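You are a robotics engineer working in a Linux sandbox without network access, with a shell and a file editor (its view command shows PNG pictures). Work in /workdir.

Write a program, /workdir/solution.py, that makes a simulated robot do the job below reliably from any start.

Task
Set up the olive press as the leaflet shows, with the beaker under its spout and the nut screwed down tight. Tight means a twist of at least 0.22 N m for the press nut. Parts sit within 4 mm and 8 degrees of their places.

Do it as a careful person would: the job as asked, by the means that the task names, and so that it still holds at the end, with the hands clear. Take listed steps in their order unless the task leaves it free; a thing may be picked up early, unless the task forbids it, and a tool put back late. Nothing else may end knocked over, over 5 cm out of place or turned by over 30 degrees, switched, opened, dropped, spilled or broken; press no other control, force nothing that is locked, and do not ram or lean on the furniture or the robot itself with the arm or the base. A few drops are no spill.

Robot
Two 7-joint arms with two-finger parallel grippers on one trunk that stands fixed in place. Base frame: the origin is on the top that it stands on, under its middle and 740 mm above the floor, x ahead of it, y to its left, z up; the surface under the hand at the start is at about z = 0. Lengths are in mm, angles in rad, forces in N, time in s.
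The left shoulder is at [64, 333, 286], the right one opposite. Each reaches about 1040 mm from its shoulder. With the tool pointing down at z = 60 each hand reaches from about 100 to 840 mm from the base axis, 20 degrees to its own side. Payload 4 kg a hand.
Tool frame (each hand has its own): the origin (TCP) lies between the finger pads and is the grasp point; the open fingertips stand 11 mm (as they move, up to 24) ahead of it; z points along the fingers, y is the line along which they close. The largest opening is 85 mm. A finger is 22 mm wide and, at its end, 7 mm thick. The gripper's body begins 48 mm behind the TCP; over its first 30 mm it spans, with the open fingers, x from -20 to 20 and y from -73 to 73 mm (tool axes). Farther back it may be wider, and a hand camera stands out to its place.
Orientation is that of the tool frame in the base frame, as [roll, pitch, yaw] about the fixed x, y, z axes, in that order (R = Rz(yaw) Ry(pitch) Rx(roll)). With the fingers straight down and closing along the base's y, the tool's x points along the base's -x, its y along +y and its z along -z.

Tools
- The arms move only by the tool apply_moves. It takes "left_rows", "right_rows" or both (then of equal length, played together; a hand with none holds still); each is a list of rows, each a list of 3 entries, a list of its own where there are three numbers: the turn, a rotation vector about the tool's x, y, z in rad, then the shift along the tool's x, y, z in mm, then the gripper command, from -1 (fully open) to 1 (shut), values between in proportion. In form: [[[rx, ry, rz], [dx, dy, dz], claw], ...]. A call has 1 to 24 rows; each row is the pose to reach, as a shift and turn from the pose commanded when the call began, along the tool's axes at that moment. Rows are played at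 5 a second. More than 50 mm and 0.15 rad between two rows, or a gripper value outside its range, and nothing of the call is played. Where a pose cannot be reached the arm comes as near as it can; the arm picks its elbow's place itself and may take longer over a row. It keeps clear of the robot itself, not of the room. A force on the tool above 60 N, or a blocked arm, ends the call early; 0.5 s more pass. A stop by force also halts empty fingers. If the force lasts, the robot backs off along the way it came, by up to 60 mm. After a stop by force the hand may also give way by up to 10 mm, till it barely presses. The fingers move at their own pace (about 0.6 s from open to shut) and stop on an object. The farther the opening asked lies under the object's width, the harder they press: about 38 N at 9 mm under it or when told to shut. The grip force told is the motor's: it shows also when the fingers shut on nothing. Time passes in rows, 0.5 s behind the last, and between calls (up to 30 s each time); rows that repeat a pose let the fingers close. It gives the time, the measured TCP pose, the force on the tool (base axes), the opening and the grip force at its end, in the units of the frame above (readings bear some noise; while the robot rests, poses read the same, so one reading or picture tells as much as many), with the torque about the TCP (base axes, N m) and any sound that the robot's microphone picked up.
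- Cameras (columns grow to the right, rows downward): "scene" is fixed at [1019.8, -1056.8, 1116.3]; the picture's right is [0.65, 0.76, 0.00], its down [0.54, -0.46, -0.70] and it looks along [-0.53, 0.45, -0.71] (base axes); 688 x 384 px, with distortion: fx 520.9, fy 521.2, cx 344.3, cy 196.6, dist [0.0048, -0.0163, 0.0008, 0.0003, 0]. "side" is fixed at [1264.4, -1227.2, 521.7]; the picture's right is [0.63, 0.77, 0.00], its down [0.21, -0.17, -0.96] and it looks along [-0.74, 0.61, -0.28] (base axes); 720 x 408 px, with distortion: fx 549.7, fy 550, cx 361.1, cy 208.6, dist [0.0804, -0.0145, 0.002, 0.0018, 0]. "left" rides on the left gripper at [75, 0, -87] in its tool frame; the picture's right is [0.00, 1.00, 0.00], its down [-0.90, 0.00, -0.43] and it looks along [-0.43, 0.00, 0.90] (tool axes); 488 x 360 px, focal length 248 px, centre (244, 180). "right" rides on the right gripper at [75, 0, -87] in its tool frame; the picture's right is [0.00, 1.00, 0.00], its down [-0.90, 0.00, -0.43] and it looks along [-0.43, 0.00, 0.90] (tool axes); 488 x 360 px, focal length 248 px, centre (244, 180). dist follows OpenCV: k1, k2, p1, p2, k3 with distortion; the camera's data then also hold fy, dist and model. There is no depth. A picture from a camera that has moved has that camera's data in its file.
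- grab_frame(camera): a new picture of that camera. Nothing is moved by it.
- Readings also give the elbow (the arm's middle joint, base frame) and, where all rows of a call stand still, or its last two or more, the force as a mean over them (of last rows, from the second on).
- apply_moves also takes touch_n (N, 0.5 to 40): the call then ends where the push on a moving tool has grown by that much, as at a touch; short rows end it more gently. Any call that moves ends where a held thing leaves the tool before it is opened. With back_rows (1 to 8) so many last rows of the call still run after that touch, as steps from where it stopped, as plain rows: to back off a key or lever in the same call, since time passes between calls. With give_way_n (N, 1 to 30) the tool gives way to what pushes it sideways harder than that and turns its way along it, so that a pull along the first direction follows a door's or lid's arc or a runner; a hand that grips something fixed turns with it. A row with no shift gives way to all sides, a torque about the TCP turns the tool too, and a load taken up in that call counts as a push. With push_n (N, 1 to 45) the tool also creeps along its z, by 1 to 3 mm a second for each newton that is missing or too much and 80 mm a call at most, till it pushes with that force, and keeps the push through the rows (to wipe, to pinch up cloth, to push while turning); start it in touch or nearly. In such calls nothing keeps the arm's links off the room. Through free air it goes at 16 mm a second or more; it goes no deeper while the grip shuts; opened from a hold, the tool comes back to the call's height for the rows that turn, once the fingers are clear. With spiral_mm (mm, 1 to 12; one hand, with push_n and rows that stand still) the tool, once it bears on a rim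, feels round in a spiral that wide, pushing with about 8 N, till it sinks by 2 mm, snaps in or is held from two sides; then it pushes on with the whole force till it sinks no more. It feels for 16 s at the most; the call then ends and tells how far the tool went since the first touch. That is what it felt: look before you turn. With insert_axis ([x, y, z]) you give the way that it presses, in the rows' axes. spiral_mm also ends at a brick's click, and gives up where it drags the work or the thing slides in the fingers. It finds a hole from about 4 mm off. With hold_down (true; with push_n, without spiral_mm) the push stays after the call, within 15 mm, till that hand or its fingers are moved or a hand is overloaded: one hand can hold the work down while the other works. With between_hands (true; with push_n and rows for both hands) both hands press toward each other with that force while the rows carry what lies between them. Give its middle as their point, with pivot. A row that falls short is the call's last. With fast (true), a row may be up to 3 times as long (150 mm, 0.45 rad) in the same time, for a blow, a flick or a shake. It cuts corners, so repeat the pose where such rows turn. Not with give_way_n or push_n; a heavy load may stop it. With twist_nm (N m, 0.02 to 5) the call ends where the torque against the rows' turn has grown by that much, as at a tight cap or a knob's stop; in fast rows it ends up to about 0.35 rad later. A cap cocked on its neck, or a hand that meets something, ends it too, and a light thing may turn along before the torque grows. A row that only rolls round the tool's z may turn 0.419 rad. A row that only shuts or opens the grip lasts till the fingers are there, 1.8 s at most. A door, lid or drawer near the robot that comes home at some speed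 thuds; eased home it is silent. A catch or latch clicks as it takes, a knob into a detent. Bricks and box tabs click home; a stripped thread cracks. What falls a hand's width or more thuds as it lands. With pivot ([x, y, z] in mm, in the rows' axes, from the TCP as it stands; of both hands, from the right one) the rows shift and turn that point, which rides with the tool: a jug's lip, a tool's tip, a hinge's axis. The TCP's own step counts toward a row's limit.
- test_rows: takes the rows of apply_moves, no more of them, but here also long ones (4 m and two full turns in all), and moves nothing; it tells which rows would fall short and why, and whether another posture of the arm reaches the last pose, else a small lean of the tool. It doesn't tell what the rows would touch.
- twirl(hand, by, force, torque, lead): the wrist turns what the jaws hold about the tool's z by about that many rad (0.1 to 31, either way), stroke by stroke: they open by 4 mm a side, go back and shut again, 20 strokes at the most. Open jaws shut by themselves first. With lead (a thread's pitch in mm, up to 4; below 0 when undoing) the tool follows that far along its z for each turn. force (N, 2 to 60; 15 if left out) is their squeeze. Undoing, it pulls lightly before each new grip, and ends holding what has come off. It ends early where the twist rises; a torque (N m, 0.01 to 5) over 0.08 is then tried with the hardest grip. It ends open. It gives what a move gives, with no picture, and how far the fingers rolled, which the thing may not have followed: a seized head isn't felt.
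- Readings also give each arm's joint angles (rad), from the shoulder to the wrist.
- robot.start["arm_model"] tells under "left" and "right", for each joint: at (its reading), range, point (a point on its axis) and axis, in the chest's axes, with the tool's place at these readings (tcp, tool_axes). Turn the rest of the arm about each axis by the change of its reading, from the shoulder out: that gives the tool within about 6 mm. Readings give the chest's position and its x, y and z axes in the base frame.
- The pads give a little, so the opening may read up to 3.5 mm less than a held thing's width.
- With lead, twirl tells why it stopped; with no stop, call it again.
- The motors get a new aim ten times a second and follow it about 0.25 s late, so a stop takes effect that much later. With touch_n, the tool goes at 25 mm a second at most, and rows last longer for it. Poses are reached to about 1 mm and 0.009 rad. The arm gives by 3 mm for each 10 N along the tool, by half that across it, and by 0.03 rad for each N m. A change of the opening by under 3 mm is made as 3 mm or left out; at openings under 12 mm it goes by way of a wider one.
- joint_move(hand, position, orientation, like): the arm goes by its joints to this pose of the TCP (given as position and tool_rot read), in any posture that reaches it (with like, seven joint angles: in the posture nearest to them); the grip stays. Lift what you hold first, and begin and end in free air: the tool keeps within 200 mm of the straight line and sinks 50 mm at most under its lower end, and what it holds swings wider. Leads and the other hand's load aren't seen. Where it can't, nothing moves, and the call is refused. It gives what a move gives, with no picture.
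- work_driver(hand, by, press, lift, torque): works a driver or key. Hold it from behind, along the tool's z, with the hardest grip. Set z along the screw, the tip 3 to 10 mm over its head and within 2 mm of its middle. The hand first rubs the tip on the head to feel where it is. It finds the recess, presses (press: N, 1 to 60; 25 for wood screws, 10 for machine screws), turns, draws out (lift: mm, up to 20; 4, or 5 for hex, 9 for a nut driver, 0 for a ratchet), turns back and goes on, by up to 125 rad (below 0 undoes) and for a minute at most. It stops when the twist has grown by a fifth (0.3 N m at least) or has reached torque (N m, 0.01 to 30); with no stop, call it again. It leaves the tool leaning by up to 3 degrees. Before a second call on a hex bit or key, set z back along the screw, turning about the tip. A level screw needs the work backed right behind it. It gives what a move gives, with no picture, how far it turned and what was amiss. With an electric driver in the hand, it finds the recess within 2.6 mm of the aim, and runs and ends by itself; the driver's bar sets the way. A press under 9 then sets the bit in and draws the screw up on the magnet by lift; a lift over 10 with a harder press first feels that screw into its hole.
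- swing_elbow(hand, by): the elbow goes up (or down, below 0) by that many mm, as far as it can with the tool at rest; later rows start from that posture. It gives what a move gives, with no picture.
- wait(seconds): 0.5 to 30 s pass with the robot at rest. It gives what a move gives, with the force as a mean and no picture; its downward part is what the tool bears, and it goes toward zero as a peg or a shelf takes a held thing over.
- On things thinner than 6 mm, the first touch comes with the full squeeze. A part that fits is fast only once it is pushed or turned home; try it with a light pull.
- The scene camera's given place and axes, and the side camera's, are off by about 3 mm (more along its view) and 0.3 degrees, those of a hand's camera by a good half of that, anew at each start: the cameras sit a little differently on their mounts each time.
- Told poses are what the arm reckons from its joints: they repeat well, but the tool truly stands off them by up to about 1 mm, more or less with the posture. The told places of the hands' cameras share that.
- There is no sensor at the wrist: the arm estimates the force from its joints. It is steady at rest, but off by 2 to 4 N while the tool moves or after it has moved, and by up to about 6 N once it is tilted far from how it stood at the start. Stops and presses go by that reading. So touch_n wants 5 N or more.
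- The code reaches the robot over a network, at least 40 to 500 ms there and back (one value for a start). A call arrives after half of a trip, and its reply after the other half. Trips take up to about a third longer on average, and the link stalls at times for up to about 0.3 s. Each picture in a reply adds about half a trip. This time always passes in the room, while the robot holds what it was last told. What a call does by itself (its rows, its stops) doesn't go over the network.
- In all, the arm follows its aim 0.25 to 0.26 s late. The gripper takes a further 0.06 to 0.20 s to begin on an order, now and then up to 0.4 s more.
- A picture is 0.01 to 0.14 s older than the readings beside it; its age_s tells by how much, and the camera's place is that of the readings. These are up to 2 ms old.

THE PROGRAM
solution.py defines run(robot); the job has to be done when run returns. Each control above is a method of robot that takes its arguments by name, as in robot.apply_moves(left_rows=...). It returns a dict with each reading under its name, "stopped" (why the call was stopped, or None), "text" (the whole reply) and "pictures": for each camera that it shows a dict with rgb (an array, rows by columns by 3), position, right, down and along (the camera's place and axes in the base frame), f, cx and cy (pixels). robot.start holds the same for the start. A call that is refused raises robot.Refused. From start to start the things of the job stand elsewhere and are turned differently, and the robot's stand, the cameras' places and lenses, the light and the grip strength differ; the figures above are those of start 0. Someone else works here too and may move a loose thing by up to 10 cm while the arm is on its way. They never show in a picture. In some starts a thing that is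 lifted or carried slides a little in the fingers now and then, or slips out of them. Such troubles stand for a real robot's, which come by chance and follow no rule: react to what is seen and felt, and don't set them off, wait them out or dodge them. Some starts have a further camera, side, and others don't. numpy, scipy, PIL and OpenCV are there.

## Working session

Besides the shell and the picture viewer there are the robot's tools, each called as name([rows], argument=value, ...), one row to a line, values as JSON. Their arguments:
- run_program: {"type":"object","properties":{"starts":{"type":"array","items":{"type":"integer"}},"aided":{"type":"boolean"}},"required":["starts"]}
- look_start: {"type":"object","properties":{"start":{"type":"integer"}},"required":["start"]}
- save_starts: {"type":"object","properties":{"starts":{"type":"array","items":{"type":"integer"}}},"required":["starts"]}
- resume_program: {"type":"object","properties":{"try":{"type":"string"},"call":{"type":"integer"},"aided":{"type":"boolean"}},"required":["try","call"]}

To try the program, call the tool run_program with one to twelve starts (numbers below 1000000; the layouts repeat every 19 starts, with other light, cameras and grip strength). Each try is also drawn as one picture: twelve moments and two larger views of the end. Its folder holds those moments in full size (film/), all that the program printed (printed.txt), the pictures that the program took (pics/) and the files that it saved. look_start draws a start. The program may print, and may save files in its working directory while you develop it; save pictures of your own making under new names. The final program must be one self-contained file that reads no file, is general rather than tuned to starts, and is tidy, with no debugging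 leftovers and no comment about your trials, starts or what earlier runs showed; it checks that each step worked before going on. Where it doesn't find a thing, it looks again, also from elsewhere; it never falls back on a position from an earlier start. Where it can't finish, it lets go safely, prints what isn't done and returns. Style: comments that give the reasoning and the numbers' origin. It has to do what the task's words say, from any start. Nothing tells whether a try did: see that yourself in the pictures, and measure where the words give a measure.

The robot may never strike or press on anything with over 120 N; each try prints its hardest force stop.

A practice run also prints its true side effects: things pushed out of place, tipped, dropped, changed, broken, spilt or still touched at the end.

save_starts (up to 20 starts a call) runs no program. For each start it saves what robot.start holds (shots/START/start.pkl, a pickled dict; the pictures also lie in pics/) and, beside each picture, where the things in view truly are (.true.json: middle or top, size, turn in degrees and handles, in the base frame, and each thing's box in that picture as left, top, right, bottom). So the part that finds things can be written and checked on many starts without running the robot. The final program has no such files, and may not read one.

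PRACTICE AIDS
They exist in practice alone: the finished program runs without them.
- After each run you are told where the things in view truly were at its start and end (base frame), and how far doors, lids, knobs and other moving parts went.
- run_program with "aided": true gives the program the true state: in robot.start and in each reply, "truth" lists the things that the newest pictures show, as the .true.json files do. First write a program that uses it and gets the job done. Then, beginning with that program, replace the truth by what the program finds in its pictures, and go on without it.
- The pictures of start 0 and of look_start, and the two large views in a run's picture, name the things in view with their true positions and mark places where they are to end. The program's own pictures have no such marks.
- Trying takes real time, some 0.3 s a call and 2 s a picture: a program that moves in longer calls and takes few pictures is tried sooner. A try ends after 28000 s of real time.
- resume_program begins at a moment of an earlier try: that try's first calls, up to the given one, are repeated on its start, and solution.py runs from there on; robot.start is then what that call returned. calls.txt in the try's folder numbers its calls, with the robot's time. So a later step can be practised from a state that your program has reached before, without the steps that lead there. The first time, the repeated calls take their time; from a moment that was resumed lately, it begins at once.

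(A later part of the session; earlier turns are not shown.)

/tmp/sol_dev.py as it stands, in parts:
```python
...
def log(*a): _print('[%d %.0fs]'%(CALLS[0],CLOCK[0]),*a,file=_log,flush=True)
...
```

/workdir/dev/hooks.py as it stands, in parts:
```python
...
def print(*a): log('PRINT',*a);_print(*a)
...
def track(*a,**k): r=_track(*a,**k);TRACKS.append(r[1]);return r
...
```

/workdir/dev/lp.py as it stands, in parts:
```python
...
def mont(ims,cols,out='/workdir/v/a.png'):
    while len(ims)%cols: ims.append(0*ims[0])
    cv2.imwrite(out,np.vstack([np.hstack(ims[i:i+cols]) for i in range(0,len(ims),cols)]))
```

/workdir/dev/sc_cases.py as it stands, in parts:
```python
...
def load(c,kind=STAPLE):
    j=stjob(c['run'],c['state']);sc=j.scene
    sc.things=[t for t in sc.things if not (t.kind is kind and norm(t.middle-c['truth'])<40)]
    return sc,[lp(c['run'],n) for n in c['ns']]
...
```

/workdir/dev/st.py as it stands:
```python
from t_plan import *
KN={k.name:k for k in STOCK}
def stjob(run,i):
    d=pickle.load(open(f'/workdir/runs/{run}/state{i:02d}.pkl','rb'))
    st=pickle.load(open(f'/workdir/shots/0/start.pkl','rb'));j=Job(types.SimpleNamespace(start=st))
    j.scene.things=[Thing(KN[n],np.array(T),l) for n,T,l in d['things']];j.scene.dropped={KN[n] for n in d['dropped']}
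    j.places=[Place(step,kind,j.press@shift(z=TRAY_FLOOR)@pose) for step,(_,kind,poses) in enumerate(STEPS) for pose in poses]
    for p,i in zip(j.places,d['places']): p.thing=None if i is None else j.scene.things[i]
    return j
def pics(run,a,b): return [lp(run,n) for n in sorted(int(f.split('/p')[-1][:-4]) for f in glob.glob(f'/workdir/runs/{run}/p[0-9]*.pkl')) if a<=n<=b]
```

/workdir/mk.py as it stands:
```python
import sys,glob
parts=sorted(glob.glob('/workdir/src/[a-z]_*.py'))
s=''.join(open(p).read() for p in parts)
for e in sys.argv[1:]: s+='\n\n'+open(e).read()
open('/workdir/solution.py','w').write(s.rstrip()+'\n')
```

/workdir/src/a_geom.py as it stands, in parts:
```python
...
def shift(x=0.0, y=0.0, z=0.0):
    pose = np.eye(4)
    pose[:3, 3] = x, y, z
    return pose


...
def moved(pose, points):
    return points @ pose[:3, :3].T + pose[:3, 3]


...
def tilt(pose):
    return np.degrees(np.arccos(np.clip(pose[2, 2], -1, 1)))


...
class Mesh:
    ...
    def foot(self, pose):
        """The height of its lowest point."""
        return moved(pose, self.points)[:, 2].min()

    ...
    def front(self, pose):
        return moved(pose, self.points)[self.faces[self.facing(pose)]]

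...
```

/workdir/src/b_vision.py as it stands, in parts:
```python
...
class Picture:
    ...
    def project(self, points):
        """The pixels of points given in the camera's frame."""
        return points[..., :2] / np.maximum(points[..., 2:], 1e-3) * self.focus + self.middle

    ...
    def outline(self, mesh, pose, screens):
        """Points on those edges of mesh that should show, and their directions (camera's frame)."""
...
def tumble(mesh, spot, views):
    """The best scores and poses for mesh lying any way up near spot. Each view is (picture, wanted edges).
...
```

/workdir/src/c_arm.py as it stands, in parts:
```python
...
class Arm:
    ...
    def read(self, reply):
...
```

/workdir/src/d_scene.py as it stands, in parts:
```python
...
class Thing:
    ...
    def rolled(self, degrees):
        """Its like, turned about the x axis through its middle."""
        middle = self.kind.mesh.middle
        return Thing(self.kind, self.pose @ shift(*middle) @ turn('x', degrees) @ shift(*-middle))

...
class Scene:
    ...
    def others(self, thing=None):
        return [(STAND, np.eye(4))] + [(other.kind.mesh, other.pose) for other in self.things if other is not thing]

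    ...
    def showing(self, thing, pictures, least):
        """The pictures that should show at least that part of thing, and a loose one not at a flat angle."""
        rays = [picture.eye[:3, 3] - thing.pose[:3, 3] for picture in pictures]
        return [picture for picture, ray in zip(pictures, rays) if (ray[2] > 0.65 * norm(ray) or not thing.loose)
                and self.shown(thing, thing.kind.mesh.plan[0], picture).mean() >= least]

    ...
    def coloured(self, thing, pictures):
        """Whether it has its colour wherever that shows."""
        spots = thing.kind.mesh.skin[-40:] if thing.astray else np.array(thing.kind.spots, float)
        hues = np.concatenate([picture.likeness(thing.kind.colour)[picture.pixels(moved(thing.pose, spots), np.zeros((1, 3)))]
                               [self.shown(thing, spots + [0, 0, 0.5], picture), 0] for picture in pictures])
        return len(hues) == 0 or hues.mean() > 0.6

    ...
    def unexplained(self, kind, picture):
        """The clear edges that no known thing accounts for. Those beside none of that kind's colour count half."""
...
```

```bash
cd /workdir && grep -l "basket half" runs/0{27,28,29,30,31,33}_*/log.txt | while read f; do n=$(grep -c "identify basket" $f); [ $n -gt 0 ] && echo $f $n; done; grep -l "identify nut" runs/*/log.txt; grep -h "identify" runs/033_start75/log.txt | head -20
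```

```text
runs/027_start64/log.txt 1
runs/027_start66/log.txt 8
runs/027_start68/log.txt 1
runs/027_start69/log.txt 1
runs/027_start70/log.txt 1
runs/027_start71/log.txt 2
runs/028_start55/log.txt 2
runs/028_start58/log.txt 4
runs/028_start60/log.txt 1
runs/028_start72/log.txt 1
runs/033_start76/log.txt 7
runs/033_start77/log.txt 2
runs/033_start78/log.txt 5
runs/033_start79/log.txt 5
runs/033_start80/log.txt 8
runs/028_start60/log.txt
runs/033_start77/log.txt
runs/033_start78/log.txt
runs/033_start79/log.txt
[175 300s]   identify beaker 3 [ 186. -816.   26.] (array([ 185., -819.,   27.]), 'tilt', 86) best shares [73 72 67 66]
[512 889s]   identify staple 3 [ 257. -589.    3.] (array([ 259., -590.,    5.]), 'tilt', 83) best shares [91 90 87 82]
[567 993s]   identify staple 3 [ 264. -580.    6.] (array([ 264., -579.,    6.]), 'tilt', 86) best shares [91 90 89 84]
[626 1107s]   identify staple 3 [ 263. -580.    7.] (array([ 264., -580.,    5.]), 'tilt', 89) best shares [90 89 87 87]
[681 1235s]   identify staple 3 [ 282. -618.    5.] (array([ 281., -618.,    7.]), 'tilt', 87) best shares [91 90 90 88]
[738 1351s]   identify staple 3 [ 280. -618.    6.] (array([ 280., -618.,    5.]), 'tilt', 82) best shares [90 90 89 85]
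[800 1486s]   identify staple 3 [ 400. -680.    6.] (array([ 400., -680.,    5.]), 'tilt', 92) best shares [93 93 90 90]
[917 1711s]   identify staple 3 [ 375. -684.    6.] (array([ 375., -685.,    5.]), 'tilt', 85) best shares [94 93 89 86]grep: runs/029_*/log.txt: No such file or directory
```

```bash
cd /workdir && export OMP_NUM_THREADS=1 PYTHONPATH=$PYTHONPATH:dev && python3 mk.py && cat > dev/id_cases.py <<'E'
from st import *
import re,os,time
def cases():
    out=[]
    for d in sorted(glob.glob('runs/02[78]_*')+glob.glob('runs/033_*')):
        run=d[5:];L=open(d+'/log.txt').read()
        st=[(int(a),int(b)) for a,b in re.findall(r'\[(\d+) \d+s\] STATE (\d+)',L)]
        ns=sorted(int(f.split('/p')[-1][:-4]) for f in glob.glob(d+'/p[0-9]*.pkl'))
        for m in re.finditer(r'\[(\d+) \d+s\]   identify ([a-z ]+) (\d+) \[([^\]]*)\] (.*)',L):
            c,N=int(m[1]),int(m[3]);use=[n for n in ns if n<=c][-N:];spot=np.array([float(x) for x in m[4].split()])
            tr=[]
            for n in use:
                f=d+'/t%03d.pkl'%n
                if os.path.exists(f): tr+=pickle.load(open(f,'rb'))
            key={'basket half':'basket half','staple':'basket staple'}.get(m[2],m[2].split()[-1])
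            tr=[t for t in tr if key in t['name'] and 'centre' in t and norm(np.array(t['centre'])-spot)<45 and 'rest' not in t['name']]
            s=[s for cc,s in st if cc>=c]
            if s: out.append(dict(run=run,call=c,kind=m[2],ns=use,spot=spot,truth=min(tr,key=lambda t:norm(np.array(t['centre'])-spot)) if tr else None,state=s[0],old=m[5]))
    return out
if __name__=='__main__':
    C=cases();pickle.dump(C,open('dev/id.pkl','wb'))
    for i,c in enumerate(C):
        t=c['truth'];print(i,c['run'],c['call'],c['kind'],t and (t['centre'],t.get('tilt',0)),'|',c['old'][:80])
E
python3 dev/id_cases.py
```

```text
0 027_start64 410 basket half ([221.0, -535.0, 35.0], 90) | (array([ 222., -535.,   35.]), 'tilt', 90) best shares [98 94 87 86]
1 027_start65 487 staple ([316.0, -546.0, 26.0], 54) | (array([ 299., -557.,   11.]), 'tilt', 76) best shares [77 58]
2 027_start65 564 staple None | False best shares []
3 027_start65 585 staple None | False best shares [62 60 56 56]
4 027_start65 606 staple None | (array([ 142., -286.,   18.]), 'tilt', 79) best shares [78 69 66 65]
5 027_start66 464 basket half ([128.0, 37.0, 35.0], 90) | False best shares [71 70 68 52]
6 027_start66 486 basket half None | False best shares [54 49 47 46]
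7 027_start66 553 basket half ([128.0, 37.0, 35.0], 90) | (array([127.,  37.,  35.]), 'tilt', 90) best shares [74 52 44 37]
8 027_start66 625 basket half ([241.0, 219.0, 40.0], 0) | (array([241., 219.,  41.]), 'tilt', 179) best shares [82 77 39 28]
9 027_start66 690 basket half ([239.0, 220.0, 35.0], 90) | (array([239., 220.,  36.]), 'tilt', 90) best shares [89 87 79 76]
10 027_start66 789 basket half ([187.0, 27.0, 36.0], 90) | (array([187.,  27.,  36.]), 'tilt', 90) best shares [93 82 80 79]
11 027_start66 861 basket half None | False best shares []
12 027_start66 881 basket half ([362.0, -100.0, 45.0], 7) | (array([ 362., -100.,   46.]), 'tilt', 7) best shares [81 33 31 29]
13 027_start67 267 mat ([365.0, -364.0, 63.0], 42) | (array([ 366., -365.,   64.]), 'tilt', 42) best shares [100  99  99  99]
14 027_start68 231 mat ([389.0, -411.0, 26.0], 16) | (array([ 389., -411.,   28.]), 'tilt', 17) best shares [95 94 94 94]
15 027_start68 452 basket half ([81.0, -62.0, 35.0], 90) | (array([ 81., -62.,  36.]), 'tilt', 89) best shares [82 76 72 70]
16 027_start68 668 staple None | False best shares [41 37 35 34]
17 027_start68 691 staple ([230.0, -438.0, 4.0], 90) | (array([ 229., -439.,    5.]), 'tilt', 90) best shares [85 83 83 83]
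18 027_start69 497 basket half ([105.0, -79.0, 35.0], 90) | (array([104., -78.,  35.]), 'tilt', 90) best shares [95 80 78 74]
19 027_start69 678 staple ([383.0, -456.0, 4.0], 90) | (array([ 384., -455.,    6.]), 'tilt', 88) best shares [82 80 74 72]
20 027_start69 1309 thrust disc ([352.0, -584.0, 15.0], 10) | (array([ 352., -583.,   15.]), 'tilt', 9) best shares [93 93 93 93]
21 027_start70 394 basket half ([175.0, -535.0, 35.0], 90) | (array([ 174., -534.,   35.]), 'tilt', 90) best shares [96 83 79 74]
22 027_start71 589 basket half ([129.0, -432.0, 42.0], 83) | (array([ 129., -432.,   43.]), 'tilt', 83) best shares [95 79 75 70]
23 027_start71 649 basket half ([400.0, -600.0, 35.0], 90) | (array([ 400., -600.,   35.]), 'tilt', 90) best shares [96 92 82 81]
24 027_start71 1306 block ([384.0, -200.0, 28.0], 90) | (array([ 384., -200.,   28.]), 'tilt', 2) best shares [93 92 92 92]
25 028_start54 469 staple ([259.0, -271.0, 125.0], 90) | (array([ 259., -273.,  125.]), 'tilt', 91) best shares [86 86 79 74]
26 028_start54 528 staple ([286.0, -291.0, 125.0], 90) | (array([ 286., -291.,  118.]), 'tilt', 73) best shares [85 84 83 78]
27 028_start55 429 basket half None | False best shares [57 55 54 53]
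28 028_start55 453 basket half ([197.0, -469.0, 35.0], 90) | (array([ 198., -469.,   34.]), 'tilt', 90) best shares [97 97 97 93]
29 028_start55 630 staple ([212.0, -555.0, 4.0], 90) | (array([ 214., -556.,    6.]), 'tilt', 89) best shares [87 85 85 85]
30 028_start55 687 staple ([228.0, -546.0, 4.0], 90) | (array([ 229., -546.,    5.]), 'tilt', 87) best shares [92 92 90 86]
31 028_start55 749 staple ([400.0, -620.0, 4.0], 90) | (array([ 401., -621.,    5.]), 'tilt', 88) best shares [92 90 90 89]
32 028_start56 568 staple None | False best shares [62 53 52 52]
33 028_start56 595 staple ([312.0, -537.0, 37.0], 0) | False best shares [52 52 51 51]
34 028_start56 617 staple None | False best shares [60 59 57 56]
35 028_start56 681 staple None | False best shares [49 48 48 45]
36 028_start56 703 staple None | False best shares [53 53 50 50]
37 028_start56 725 staple None | False best shares [48 48 48 47]
38 028_start56 798 staple None | False best shares [53 52 48 48]
39 028_start56 819 staple None | False best shares [60 57 57 55]
40 028_start56 843 staple None | False best shares [60 60 59 58]
41 028_start57 531 staple None | False best shares [58 57 57 57]
42 028_start57 558 staple ([300.0, -531.0, 37.0], 0) | False best shares [67 60 57 55]
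43 028_start57 578 staple None | False best shares [58 55 54 54]
44 028_start58 379 basket half ([107.0, -52.0, 35.0], 90) | (array([107., -52.,  34.]), 'tilt', 90) best shares [94 90 85 84]
45 028_start58 539 basket half ([178.0, -463.0, 49.0], 167) | False best shares [54 53 52 52]
46 028_start58 600 basket half ([178.0, -463.0, 49.0], 167) | False best shares [57 56 53 52]
47 028_start58 719 basket half None | (array([ 179., -450.,   51.]), 'tilt', 167) best shares [85 67 56 56]
48 028_start59 594 staple None | False best shares [7 6 5 4]
49 028_start59 622 staple ([460.0, -521.0, 4.0], 90) | (array([ 460., -522.,    7.]), 'tilt', 96) best shares [91 91 90 88]
50 028_start60 353 basket half ([134.0, -125.0, 35.0], 90) | (array([ 135., -125.,   35.]), 'tilt', 90) best shares [97 97 92 92]
51 028_start60 592 staple None | False best shares [72 71 64 59]
52 028_start60 614 staple None | False best shares [58 56 54 53]
53 028_start60 636 staple None | False best shares [63 60 57 57]
54 028_start60 744 staple ([375.0, -533.0, 17.0], 90) | (array([ 375., -536.,   17.]), 'tilt', 88) best shares [90 88 78 78]
55 028_start60 808 staple ([401.0, -502.0, 4.0], 90) | (array([ 403., -502.,    6.]), 'tilt', 93) best shares [89 88 84 83]
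56 028_start60 872 staple ([399.0, -499.0, 4.0], 90) | (array([ 401., -499.,    6.]), 'tilt', 92) best shares [91 90 90 89]
57 028_start60 1086 half plate ([373.0, 74.0, 30.0], 18) | (array([374.,  74.,  31.]), 'tilt', 18) best shares [86 86 85 85]
58 028_start60 1786 nut ([238.0, -62.0, 11.0], 180) | (array([239., -61.,  12.]), 'tilt', 178) best shares [87 87 87 85]
59 028_start72 352 basket half ([127.0, -46.0, 35.0], 90) | (array([127., -46.,  35.]), 'tilt', 90) best shares [96 91 85 84]
60 028_start72 528 staple ([277.0, -310.0, 125.0], 90) | (array([ 276., -311.,  126.]), 'tilt', 91) best shares [89 88 88 85]
61 028_start72 577 staple None | False best shares [64 64 63 61]
62 028_start72 604 staple None | False best shares [66 66 64 62]
63 028_start72 624 staple None | False best shares [55 51 48 44]
64 028_start72 692 staple None | False best shares [58 58 55 53]
65 028_start72 713 staple None | False best shares [61 60 59 58]
66 028_start72 735 staple None | False best shares [61 60 59 58]
67 028_start72 812 staple None | False best shares [63 62 61 61]
68 028_start72 835 staple None | False best shares [72 72 63 63]
69 028_start72 859 staple None | False best shares [67 66 64 64]
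70 028_start72 924 staple None | False best shares [65 65 63 61]
71 028_start72 949 staple None | False best shares [62 61 58 57]
72 028_start72 972 staple None | False best shares [63 61 59 59]
73 028_start72 1022 staple None | False best shares [74 74 72 69]
74 028_start72 1043 staple None | False best shares [58 56 56 55]
75 028_start72 1065 staple None | False best shares [60 57 56 56]
76 028_start72 1137 staple None | False best shares [62 62 58 57]
77 028_start72 1159 staple None | False best shares [66 59 59 56]
78 028_start72 1187 staple None | False best shares [71 66 63 63]
79 028_start72 1232 staple None | False best shares [71 70 68 67]
80 028_start72 1259 staple None | False best shares [67 67 66 66]
81 028_start72 1280 staple None | (array([ 145., -354.,   29.]), 'tilt', 60) best shares [75 70 69 68]
82 028_start72 1519 staple None | False best shares [66 65 65 63]
83 028_start72 1546 staple None | False best shares [64 57 54 53]
84 028_start72 1566 staple None | False best shares [72 60 58 57]
85 028_start72 1632 staple None | False best shares [63 59 59 58]
86 028_start72 1653 staple None | False best shares [64 63 62 58]
87 028_start72 1674 staple None | False best shares [68 64 64 64]
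88 028_start72 1727 staple None | False best shares [77 76 76 74]
89 028_start72 1749 staple None | False best shares [74 68 68 67]
90 028_start72 1775 staple None | False best shares [61 59 58 57]
91 028_start72 1840 staple None | False best shares [67 65 64 63]
92 028_start72 1864 staple None | False best shares [64 62 62 61]
93 028_start72 1886 staple None | False best shares [61 59 59 59]
94 028_start72 1934 staple None | False best shares [69 68 67 66]
95 028_start72 1956 staple None | False best shares [64 63 62 59]
96 028_start72 1976 staple None | False best shares [65 64 63 63]
97 028_start72 2046 staple None | False best shares [64 64 63 60]
98 028_start72 2066 staple None | False best shares [62 61 61 58]
99 028_start72 2094 staple None | False best shares [73 67 66 66]
100 028_start72 2140 staple None | False best shares [69 64 62 61]
101 028_start72 2164 staple None | False best shares [62 61 60 57]
102 028_start72 2186 staple None | False best shares [71 71 67 66]
103 028_start72 2250 staple None | False best shares [62 59 56 56]
104 028_start72 2272 staple None | False best shares [61 61 60 60]
105 028_start72 2292 staple None | False best shares [56 55 53 53]
106 028_start72 2343 staple None | False best shares [64 61 61 61]
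107 028_start72 2365 staple None | False best shares [64 62 62 60]
108 028_start72 2390 staple None | False best shares [71 69 67 65]
109 028_start72 2456 staple None | False best shares [61 60 58 57]
110 028_start72 2480 staple None | False best shares [63 60 59 59]
111 028_start72 2502 staple None | False best shares [62 59 58 58]
112 028_start72 2551 staple None | False best shares [69 67 67 66]
113 028_start72 2572 staple None | False best shares [59 58 58 57]
114 028_start72 2594 staple None | False best shares [64 63 58 58]
115 028_start72 2665 staple None | False best shares [60 59 57 57]
116 028_start72 2686 staple None | False best shares [64 63 63 63]
117 028_start72 2715 staple None | False best shares [70 70 70 67]
118 028_start72 2760 staple None | False best shares [70 69 64 63]
119 028_start72 2783 staple None | False best shares [71 69 68 68]
120 028_start72 2803 staple None | False best shares [77 76 75 75]
121 028_start72 2870 staple None | False best shares [63 59 59 58]
122 028_start72 2891 staple None | False best shares [60 59 58 58]
123 028_start72 2912 staple None | False best shares [71 70 70 66]
124 033_start75 175 beaker ([185.0, -819.0, 26.0], 86) | (array([ 185., -819.,   27.]), 'tilt', 86) best shares [73 72 67 66]
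125 033_start75 512 staple ([259.0, -589.0, 4.0], 90) | (array([ 259., -590.,    5.]), 'tilt', 83) best shares [91 90 87 82]
126 033_start75 567 staple ([263.0, -579.0, 4.0], 90) | (array([ 264., -579.,    6.]), 'tilt', 86) best shares [91 90 89 84]
127 033_start75 626 staple ([263.0, -579.0, 4.0], 90) | (array([ 264., -580.,    5.]), 'tilt', 89) best shares [90 89 87 87]
128 033_start75 681 staple ([281.0, -617.0, 4.0], 90) | (array([ 281., -618.,    7.]), 'tilt', 87) best shares [91 90 90 88]
129 033_start75 738 staple ([281.0, -617.0, 4.0], 90) | (array([ 280., -618.,    5.]), 'tilt', 82) best shares [90 90 89 85]
130 033_start75 800 staple ([401.0, -680.0, 4.0], 90) | (array([ 400., -680.,    5.]), 'tilt', 92) best shares [93 93 90 90]
131 033_start75 917 staple ([376.0, -684.0, 4.0], 90) | (array([ 375., -685.,    5.]), 'tilt', 85) best shares [94 93 89 86]
132 033_start76 410 basket half ([209.0, -516.0, 40.0], 0) | (array([ 208., -515.,   41.]), 'tilt', 179) best shares [86 86 83 82]
133 033_start76 473 basket half ([402.0, -641.0, 35.0], 90) | (array([ 401., -640.,   34.]), 'tilt', 90) best shares [90 86 78 77]
134 033_start76 545 basket half ([400.0, -642.0, 40.0], 0) | (array([ 400., -641.,   41.]), 'tilt', 179) best shares [83 83 80 80]
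135 033_start76 611 basket half ([400.0, -640.0, 35.0], 90) | (array([ 400., -640.,   34.]), 'tilt', 90) best shares [89 89 86 86]
136 033_start76 683 basket half ([400.0, -641.0, 40.0], 0) | (array([ 400., -640.,   41.]), 'tilt', 179) best shares [85 85 84 83]
137 033_start76 744 basket half ([400.0, -640.0, 35.0], 90) | (array([ 400., -639.,   34.]), 'tilt', 90) best shares [91 88 81 81]
138 033_start76 818 basket half ([400.0, -642.0, 40.0], 0) | (array([ 400., -641.,   41.]), 'tilt', 180) best shares [84 83 81 80]
139 033_start77 359 basket half ([120.0, -86.0, 35.0], 90) | (array([120., -86.,  36.]), 'tilt', 90) best shares [90 86 82 82]
140 033_start77 429 basket half ([398.0, 218.0, 40.0], 0) | (array([400., 218.,  40.]), 'tilt', 0) best shares [91 91 90 90]
141 033_start77 1332 nut ([285.0, 143.0, 11.0], 0) | (array([285., 144.,  12.]), 'tilt', 1) best shares [93 93 92 92]
142 033_start78 247 mat ([387.0, -541.0, 34.0], 156) | (array([ 387., -541.,   34.]), 'tilt', 24) best shares [98 98 69 69]
143 033_start78 267 beaker ([373.0, -273.0, 39.0], 0) | (array([ 373., -273.,   39.]), 'tilt', 0) best shares [93 92 92 92]
144 033_start78 506 basket half None | (array([174., -21.,  35.]), 'tilt', 90) best shares [98 98 94 94]
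145 033_start78 590 basket half None | False best shares [63 62 61 60]
146 033_start78 609 basket half None | (array([360., 221.,  40.]), 'tilt', 180) best shares [93 93 93 92]
147 033_start78 691 basket half None | (array([358., 221.,  35.]), 'tilt', 90) best shares [96 92 85 85]
148 033_start78 777 basket half None | (array([361., 222.,  40.]), 'tilt', 0) best shares [92 92 92 92]
149 033_start78 929 staple ([219.0, -274.0, 125.0], 90) | (array([ 219., -275.,  125.]), 'tilt', 93) best shares [89 87 86 83]
150 033_start78 998 staple ([361.0, 179.0, 4.0], 90) | (array([359., 180.,   5.]), 'tilt', 89) best shares [88 84 84 78]
151 033_start78 1107 staple ([425.0, 110.0, 16.0], 90) | (array([425., 111.,  15.]), 'tilt', 90) best shares [85 84 81 78]
152 033_start78 1707 nut None | False best shares []
153 033_start78 1728 nut None | (array([315., 188.,  17.]), 'tilt', 90) best shares [88 88 85 85]
154 033_start78 1789 nut None | (array([303., -95.,  12.]), 'tilt', 2) best shares [97 97 97 97]
155 033_start79 431 basket half None | False best shares [57 51]
156 033_start79 501 basket half None | (array([128., 224.,  40.]), 'tilt', 0) best shares [94 93 93 93]
157 033_start79 641 basket half ([136.0, 234.0, 40.0], 0) | (array([135., 233.,  40.]), 'tilt', 180) best shares [93 92 92 92]
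158 033_start79 740 basket half ([187.0, 251.0, 35.0], 90) | (array([187., 250.,  34.]), 'tilt', 90) best shares [97 96 93 93]
159 033_start79 808 basket half ([235.0, 220.0, 40.0], 0) | (array([235., 220.,  40.]), 'tilt', 0) best shares [92 92 90 90]
160 033_start79 953 staple ([455.0, -526.0, 4.0], 90) | (array([ 456., -526.,    5.]), 'tilt', 93) best shares [86 85 84 82]
161 033_start79 1012 staple ([400.0, -500.0, 4.0], 90) | (array([ 400., -499.,    4.]), 'tilt', 90) best shares [91 89 88 87]
162 033_start79 1121 staple ([408.0, -496.0, 4.0], 90) | (array([ 408., -495.,    5.]), 'tilt', 91) best shares [87 86 86 84]
163 033_start79 1337 half plate ([344.0, -195.0, 32.0], 0) | (array([ 344., -195.,   16.]), 'tilt', 178) best shares [94 94 94 94]
164 033_start79 1392 half plate ([344.0, -195.0, 32.0], 0) | (array([ 344., -194.,   16.]), 'tilt', 178) best shares [93 93 93 92]
165 033_start79 1449 half plate ([344.0, -195.0, 32.0], 0) | (array([ 344., -195.,   33.]), 'tilt', 1) best shares [94 93 93 93]
166 033_start79 1501 half plate ([344.0, -188.0, 30.0], 20) | (array([ 344., -188.,   31.]), 'tilt', 19) best shares [91 91 90 90]
167 033_start79 1832 nut ([185.0, 99.0, 11.0], 0) | (array([185.,  98.,  12.]), 'tilt', 2) best shares [96 96 96 96]
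168 033_start80 352 basket half None | False best shares [56 45]
169 033_start80 416 basket half None | False best shares [46 44]
170 033_start80 504 basket half None | False best shares [55 47 43]
171 033_start80 594 basket half None | False best shares [54 53]
172 033_start80 685 basket half None | False best shares []
173 033_start80 800 basket half None | False best shares []
174 033_start80 864 basket half None | False best shares [43 42]
175 033_start80 954 basket half None | False best shares [46 44]
```

```bash
cd /workdir && export OMP_NUM_THREADS=1 PYTHONPATH=$PYTHONPATH:dev && cat > dev/id_coll.py <<'E'
from st import *
import time
C=pickle.load(open('dev/id.pkl','rb'))
def load(c):
    j=stjob(c['run'],c['state']);sc=j.scene;kind=KN[c['kind']]
    sc.things=[t for t in sc.things if not (t.kind is kind and norm(t.middle-c['spot'])<50)]
    return sc,kind,[lp(c['run'],n) for n in c['ns']]
def count(sc,thing,pictures):
    n=0
    for p in pictures:
        e=inv(p.eye);n+=len(p.outline(thing.kind.mesh,e@thing.pose,[m.front(e@w) for m,w in sc.others(thing)])[0])
    return n
if __name__=='__main__':
  out={}
  for i in [int(a) for a in sys.argv[2:]]:
    c=C[i];sc,kind,P=load(c);t0=time.time();mesh=kind.mesh;found=[]
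    views=[(p,sc.unexplained(kind,p)) for p in P]
    for (score,pose),flip in itertools.product(tumble(mesh,c['spot'],views),(0,180)):
        thing=min((Thing(kind,pose).rolled(flip+roll) for roll in kind.rolls),key=lambda l:tilt(l.pose))
        sh=sc.showing(thing,P,0.4)
        if len(sh)>1:
            thing.pose,share=track(mesh,thing.pose,sh,[(1,1,1,2,2,2),(2,2,3,5,5,5)],sc.others(),shift(*thing.middle))
            found.append(dict(score=score,pose=thing.pose,share=share,n=count(sc,thing,sh),k=len(sh),col=sc.coloured(thing,sh),foot=mesh.foot(thing.pose)))
    out[i]=found;t=c['truth']
    print(i,c['kind'],'true tilt',t and t.get('tilt',0),'%.0fs'%(time.time()-t0),flush=True)
    for f in sorted(found,key=lambda f:-f['share'])[:6]: print('    tilt %3d share %.3f n %d k %d score %.2f foot %.1f'%(tilt(f['pose']),f['share'],f['n'],f['k'],f['score'],f['foot']),f['col'],flush=True)
    pickle.dump(out,open(sys.argv[1],'wb'))
E
timeout 570 python3 dev/id_coll.py dev/idA.pkl 132 134 157 146 163 58 141 47 8 140 165
```

```text
132 basket half true tilt 0 19s
    tilt 179 share 0.853 n 1455 k 3 score 4.54 foot 0.6 True
    tilt   0 share 0.824 n 1569 k 3 score 4.54 foot 0.6 True
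    tilt   5 share 0.433 n 1654 k 3 score 3.42 foot 17.3 True
    tilt 159 share 0.412 n 1652 k 3 score 3.44 foot -4.0 True
    tilt  19 share 0.404 n 1739 k 3 score 3.44 foot -4.0 True
    tilt 103 share 0.383 n 1711 k 3 score 3.35 foot 15.4 True
134 basket half true tilt 0 18s
    tilt 179 share 0.825 n 1388 k 3 score 5.01 foot -0.3 True
    tilt 179 share 0.812 n 1391 k 3 score 4.89 foot -0.4 True
    tilt   0 share 0.796 n 1497 k 3 score 4.89 foot -0.3 True
    tilt   0 share 0.792 n 1495 k 3 score 5.01 foot -0.2 True
    tilt   1 share 0.725 n 1541 k 3 score 4.19 foot -1.2 True
    tilt 176 share 0.693 n 1426 k 3 score 4.19 foot -2.8 True
157 basket half true tilt 0 8s
    tilt 179 share 0.938 n 680 k 2 score 5.25 foot -0.3 True
    tilt 179 share 0.936 n 681 k 2 score 5.04 foot -0.7 True
    tilt   0 share 0.932 n 727 k 2 score 5.25 foot 0.1 True
    tilt   0 share 0.926 n 724 k 2 score 5.04 foot -0.2 True
    tilt 179 share 0.920 n 687 k 2 score 4.23 foot 0.6 True
    tilt   6 share 0.708 n 774 k 2 score 4.23 foot -0.3 True
146 basket half true tilt None 13s
    tilt   0 share 0.925 n 1555 k 3 score 4.62 foot 0.1 True
    tilt 179 share 0.925 n 1447 k 3 score 4.69 foot -0.0 True
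    tilt 179 share 0.917 n 1447 k 3 score 4.62 foot 0.1 True
    tilt   0 share 0.917 n 1555 k 3 score 4.69 foot -0.1 True
    tilt 179 share 0.795 n 1453 k 3 score 3.91 foot -0.4 True
    tilt 179 share 0.786 n 1455 k 3 score 3.97 foot 0.0 True
163 half plate true tilt 0 8s
    tilt   1 share 0.945 n 698 k 3 score 4.02 foot 16.2 True
    tilt 177 share 0.940 n 565 k 3 score 4.20 foot -3.2 True
    tilt   1 share 0.938 n 725 k 3 score 4.87 foot 16.5 True
    tilt   0 share 0.938 n 741 k 3 score 4.20 foot 16.6 True
    tilt   0 share 0.938 n 740 k 3 score 4.26 foot 16.6 True
    tilt   0 share 0.936 n 741 k 3 score 4.67 foot 16.7 True
58 nut true tilt 180 9s
    tilt 179 share 0.876 n 605 k 3 score 5.05 foot -2.5 True
    tilt 178 share 0.872 n 599 k 3 score 5.01 foot -1.8 True
    tilt 177 share 0.869 n 601 k 3 score 5.15 foot -2.2 True
    tilt 178 share 0.854 n 606 k 3 score 5.03 foot -2.1 True
    tilt   1 share 0.834 n 600 k 3 score 5.03 foot -5.6 True
    tilt   1 share 0.833 n 595 k 3 score 5.15 foot -5.8 True
141 nut true tilt 0 8s
    tilt   0 share 0.932 n 594 k 3 score 5.26 foot 0.6 True
    tilt   0 share 0.932 n 601 k 3 score 5.36 foot 0.5 True
    tilt   0 share 0.931 n 596 k 3 score 5.28 foot 0.5 True
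    tilt   0 share 0.925 n 600 k 3 score 5.59 foot 0.6 True
    tilt   0 share 0.923 n 598 k 3 score 5.33 foot 0.9 True
    tilt 179 share 0.902 n 588 k 3 score 5.59 foot 3.1 True
47 basket half true tilt None 13s
    tilt 167 share 0.855 n 1258 k 3 score 4.35 foot 0.6 True
    tilt  12 share 0.828 n 1316 k 3 score 4.35 foot 0.7 True
    tilt 156 share 0.706 n 1570 k 3 score 4.36 foot 4.9 True
    tilt  23 share 0.686 n 1588 k 3 score 4.36 foot 4.6 True
    tilt 156 share 0.654 n 1422 k 3 score 4.27 foot 4.6 True
    tilt  42 share 0.458 n 1857 k 3 score 4.27 foot -0.7 True
8 basket half true tilt 0 16s
    tilt 179 share 0.834 n 1386 k 3 score 4.74 foot -0.1 True
    tilt   0 share 0.803 n 1503 k 3 score 4.74 foot -0.1 True
    tilt 179 share 0.728 n 1385 k 3 score 3.64 foot -0.5 True
    tilt   0 share 0.687 n 1486 k 3 score 3.64 foot -0.5 True
    tilt 177 share 0.579 n 1510 k 3 score 3.36 foot 17.5 True
    tilt   3 share 0.491 n 1639 k 3 score 3.36 foot 17.0 True
140 basket half true tilt 0 14s
    tilt   0 share 0.911 n 1531 k 3 score 3.63 foot -0.6 True
    tilt   0 share 0.910 n 1530 k 3 score 3.82 foot -0.6 True
    tilt 179 share 0.908 n 1429 k 3 score 3.82 foot -0.6 True
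    tilt 179 share 0.907 n 1429 k 3 score 3.63 foot -0.6 True
    tilt 179 share 0.903 n 1423 k 3 score 4.74 foot -0.3 True
    tilt   0 share 0.898 n 1537 k 3 score 4.74 foot -0.4 True
165 half plate true tilt 0 8s
    tilt   0 share 0.940 n 630 k 3 score 4.22 foot 16.2 True
    tilt   0 share 0.937 n 633 k 3 score 4.58 foot 16.1 True
    tilt   0 share 0.937 n 634 k 3 score 4.24 foot 16.1 True
    tilt 179 share 0.930 n 515 k 3 score 5.10 foot -3.3 True
    tilt   0 share 0.929 n 640 k 3 score 5.10 foot 16.9 True
    tilt 179 share 0.928 n 515 k 3 score 4.30 foot -3.2 True
```

```bash
cd /workdir && export OMP_NUM_THREADS=1 PYTHONPATH=$PYTHONPATH:dev && cat > dev/t_lug.py <<'E'
from id_coll import *
O=pickle.load(open('dev/idA.pkl','rb'))
ims=[]
for i in [int(a) for a in sys.argv[1:]]:
    sc,kind,P=load(C[i]);F=sorted(O[i],key=lambda f:-f['share'])
    up=next(f for f in F if tilt(f['pose'])<30);dn=next(f for f in F if tilt(f['pose'])>150)
    for p in P:
        for y in (-82.5,82.5):
            u,v=p.project(moved(inv(p.eye)@up['pose'],np.array([12,y,45.]))).astype(int)
            u=int(np.clip(u,26,488-26));v=int(np.clip(v,26,360-26));b=(u-26,v-26,u+26,v+26)
            ims.append(np.vstack([ov(p,[],5,b,.6),ov(p,[(kind.mesh,up['pose'])],5,b,.6),ov(p,[(kind.mesh,dn['pose'])],5,b,.6)]))
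mont(ims,6)
E
python3 dev/t_lug.py 132 47
```

```text
(no output)
```

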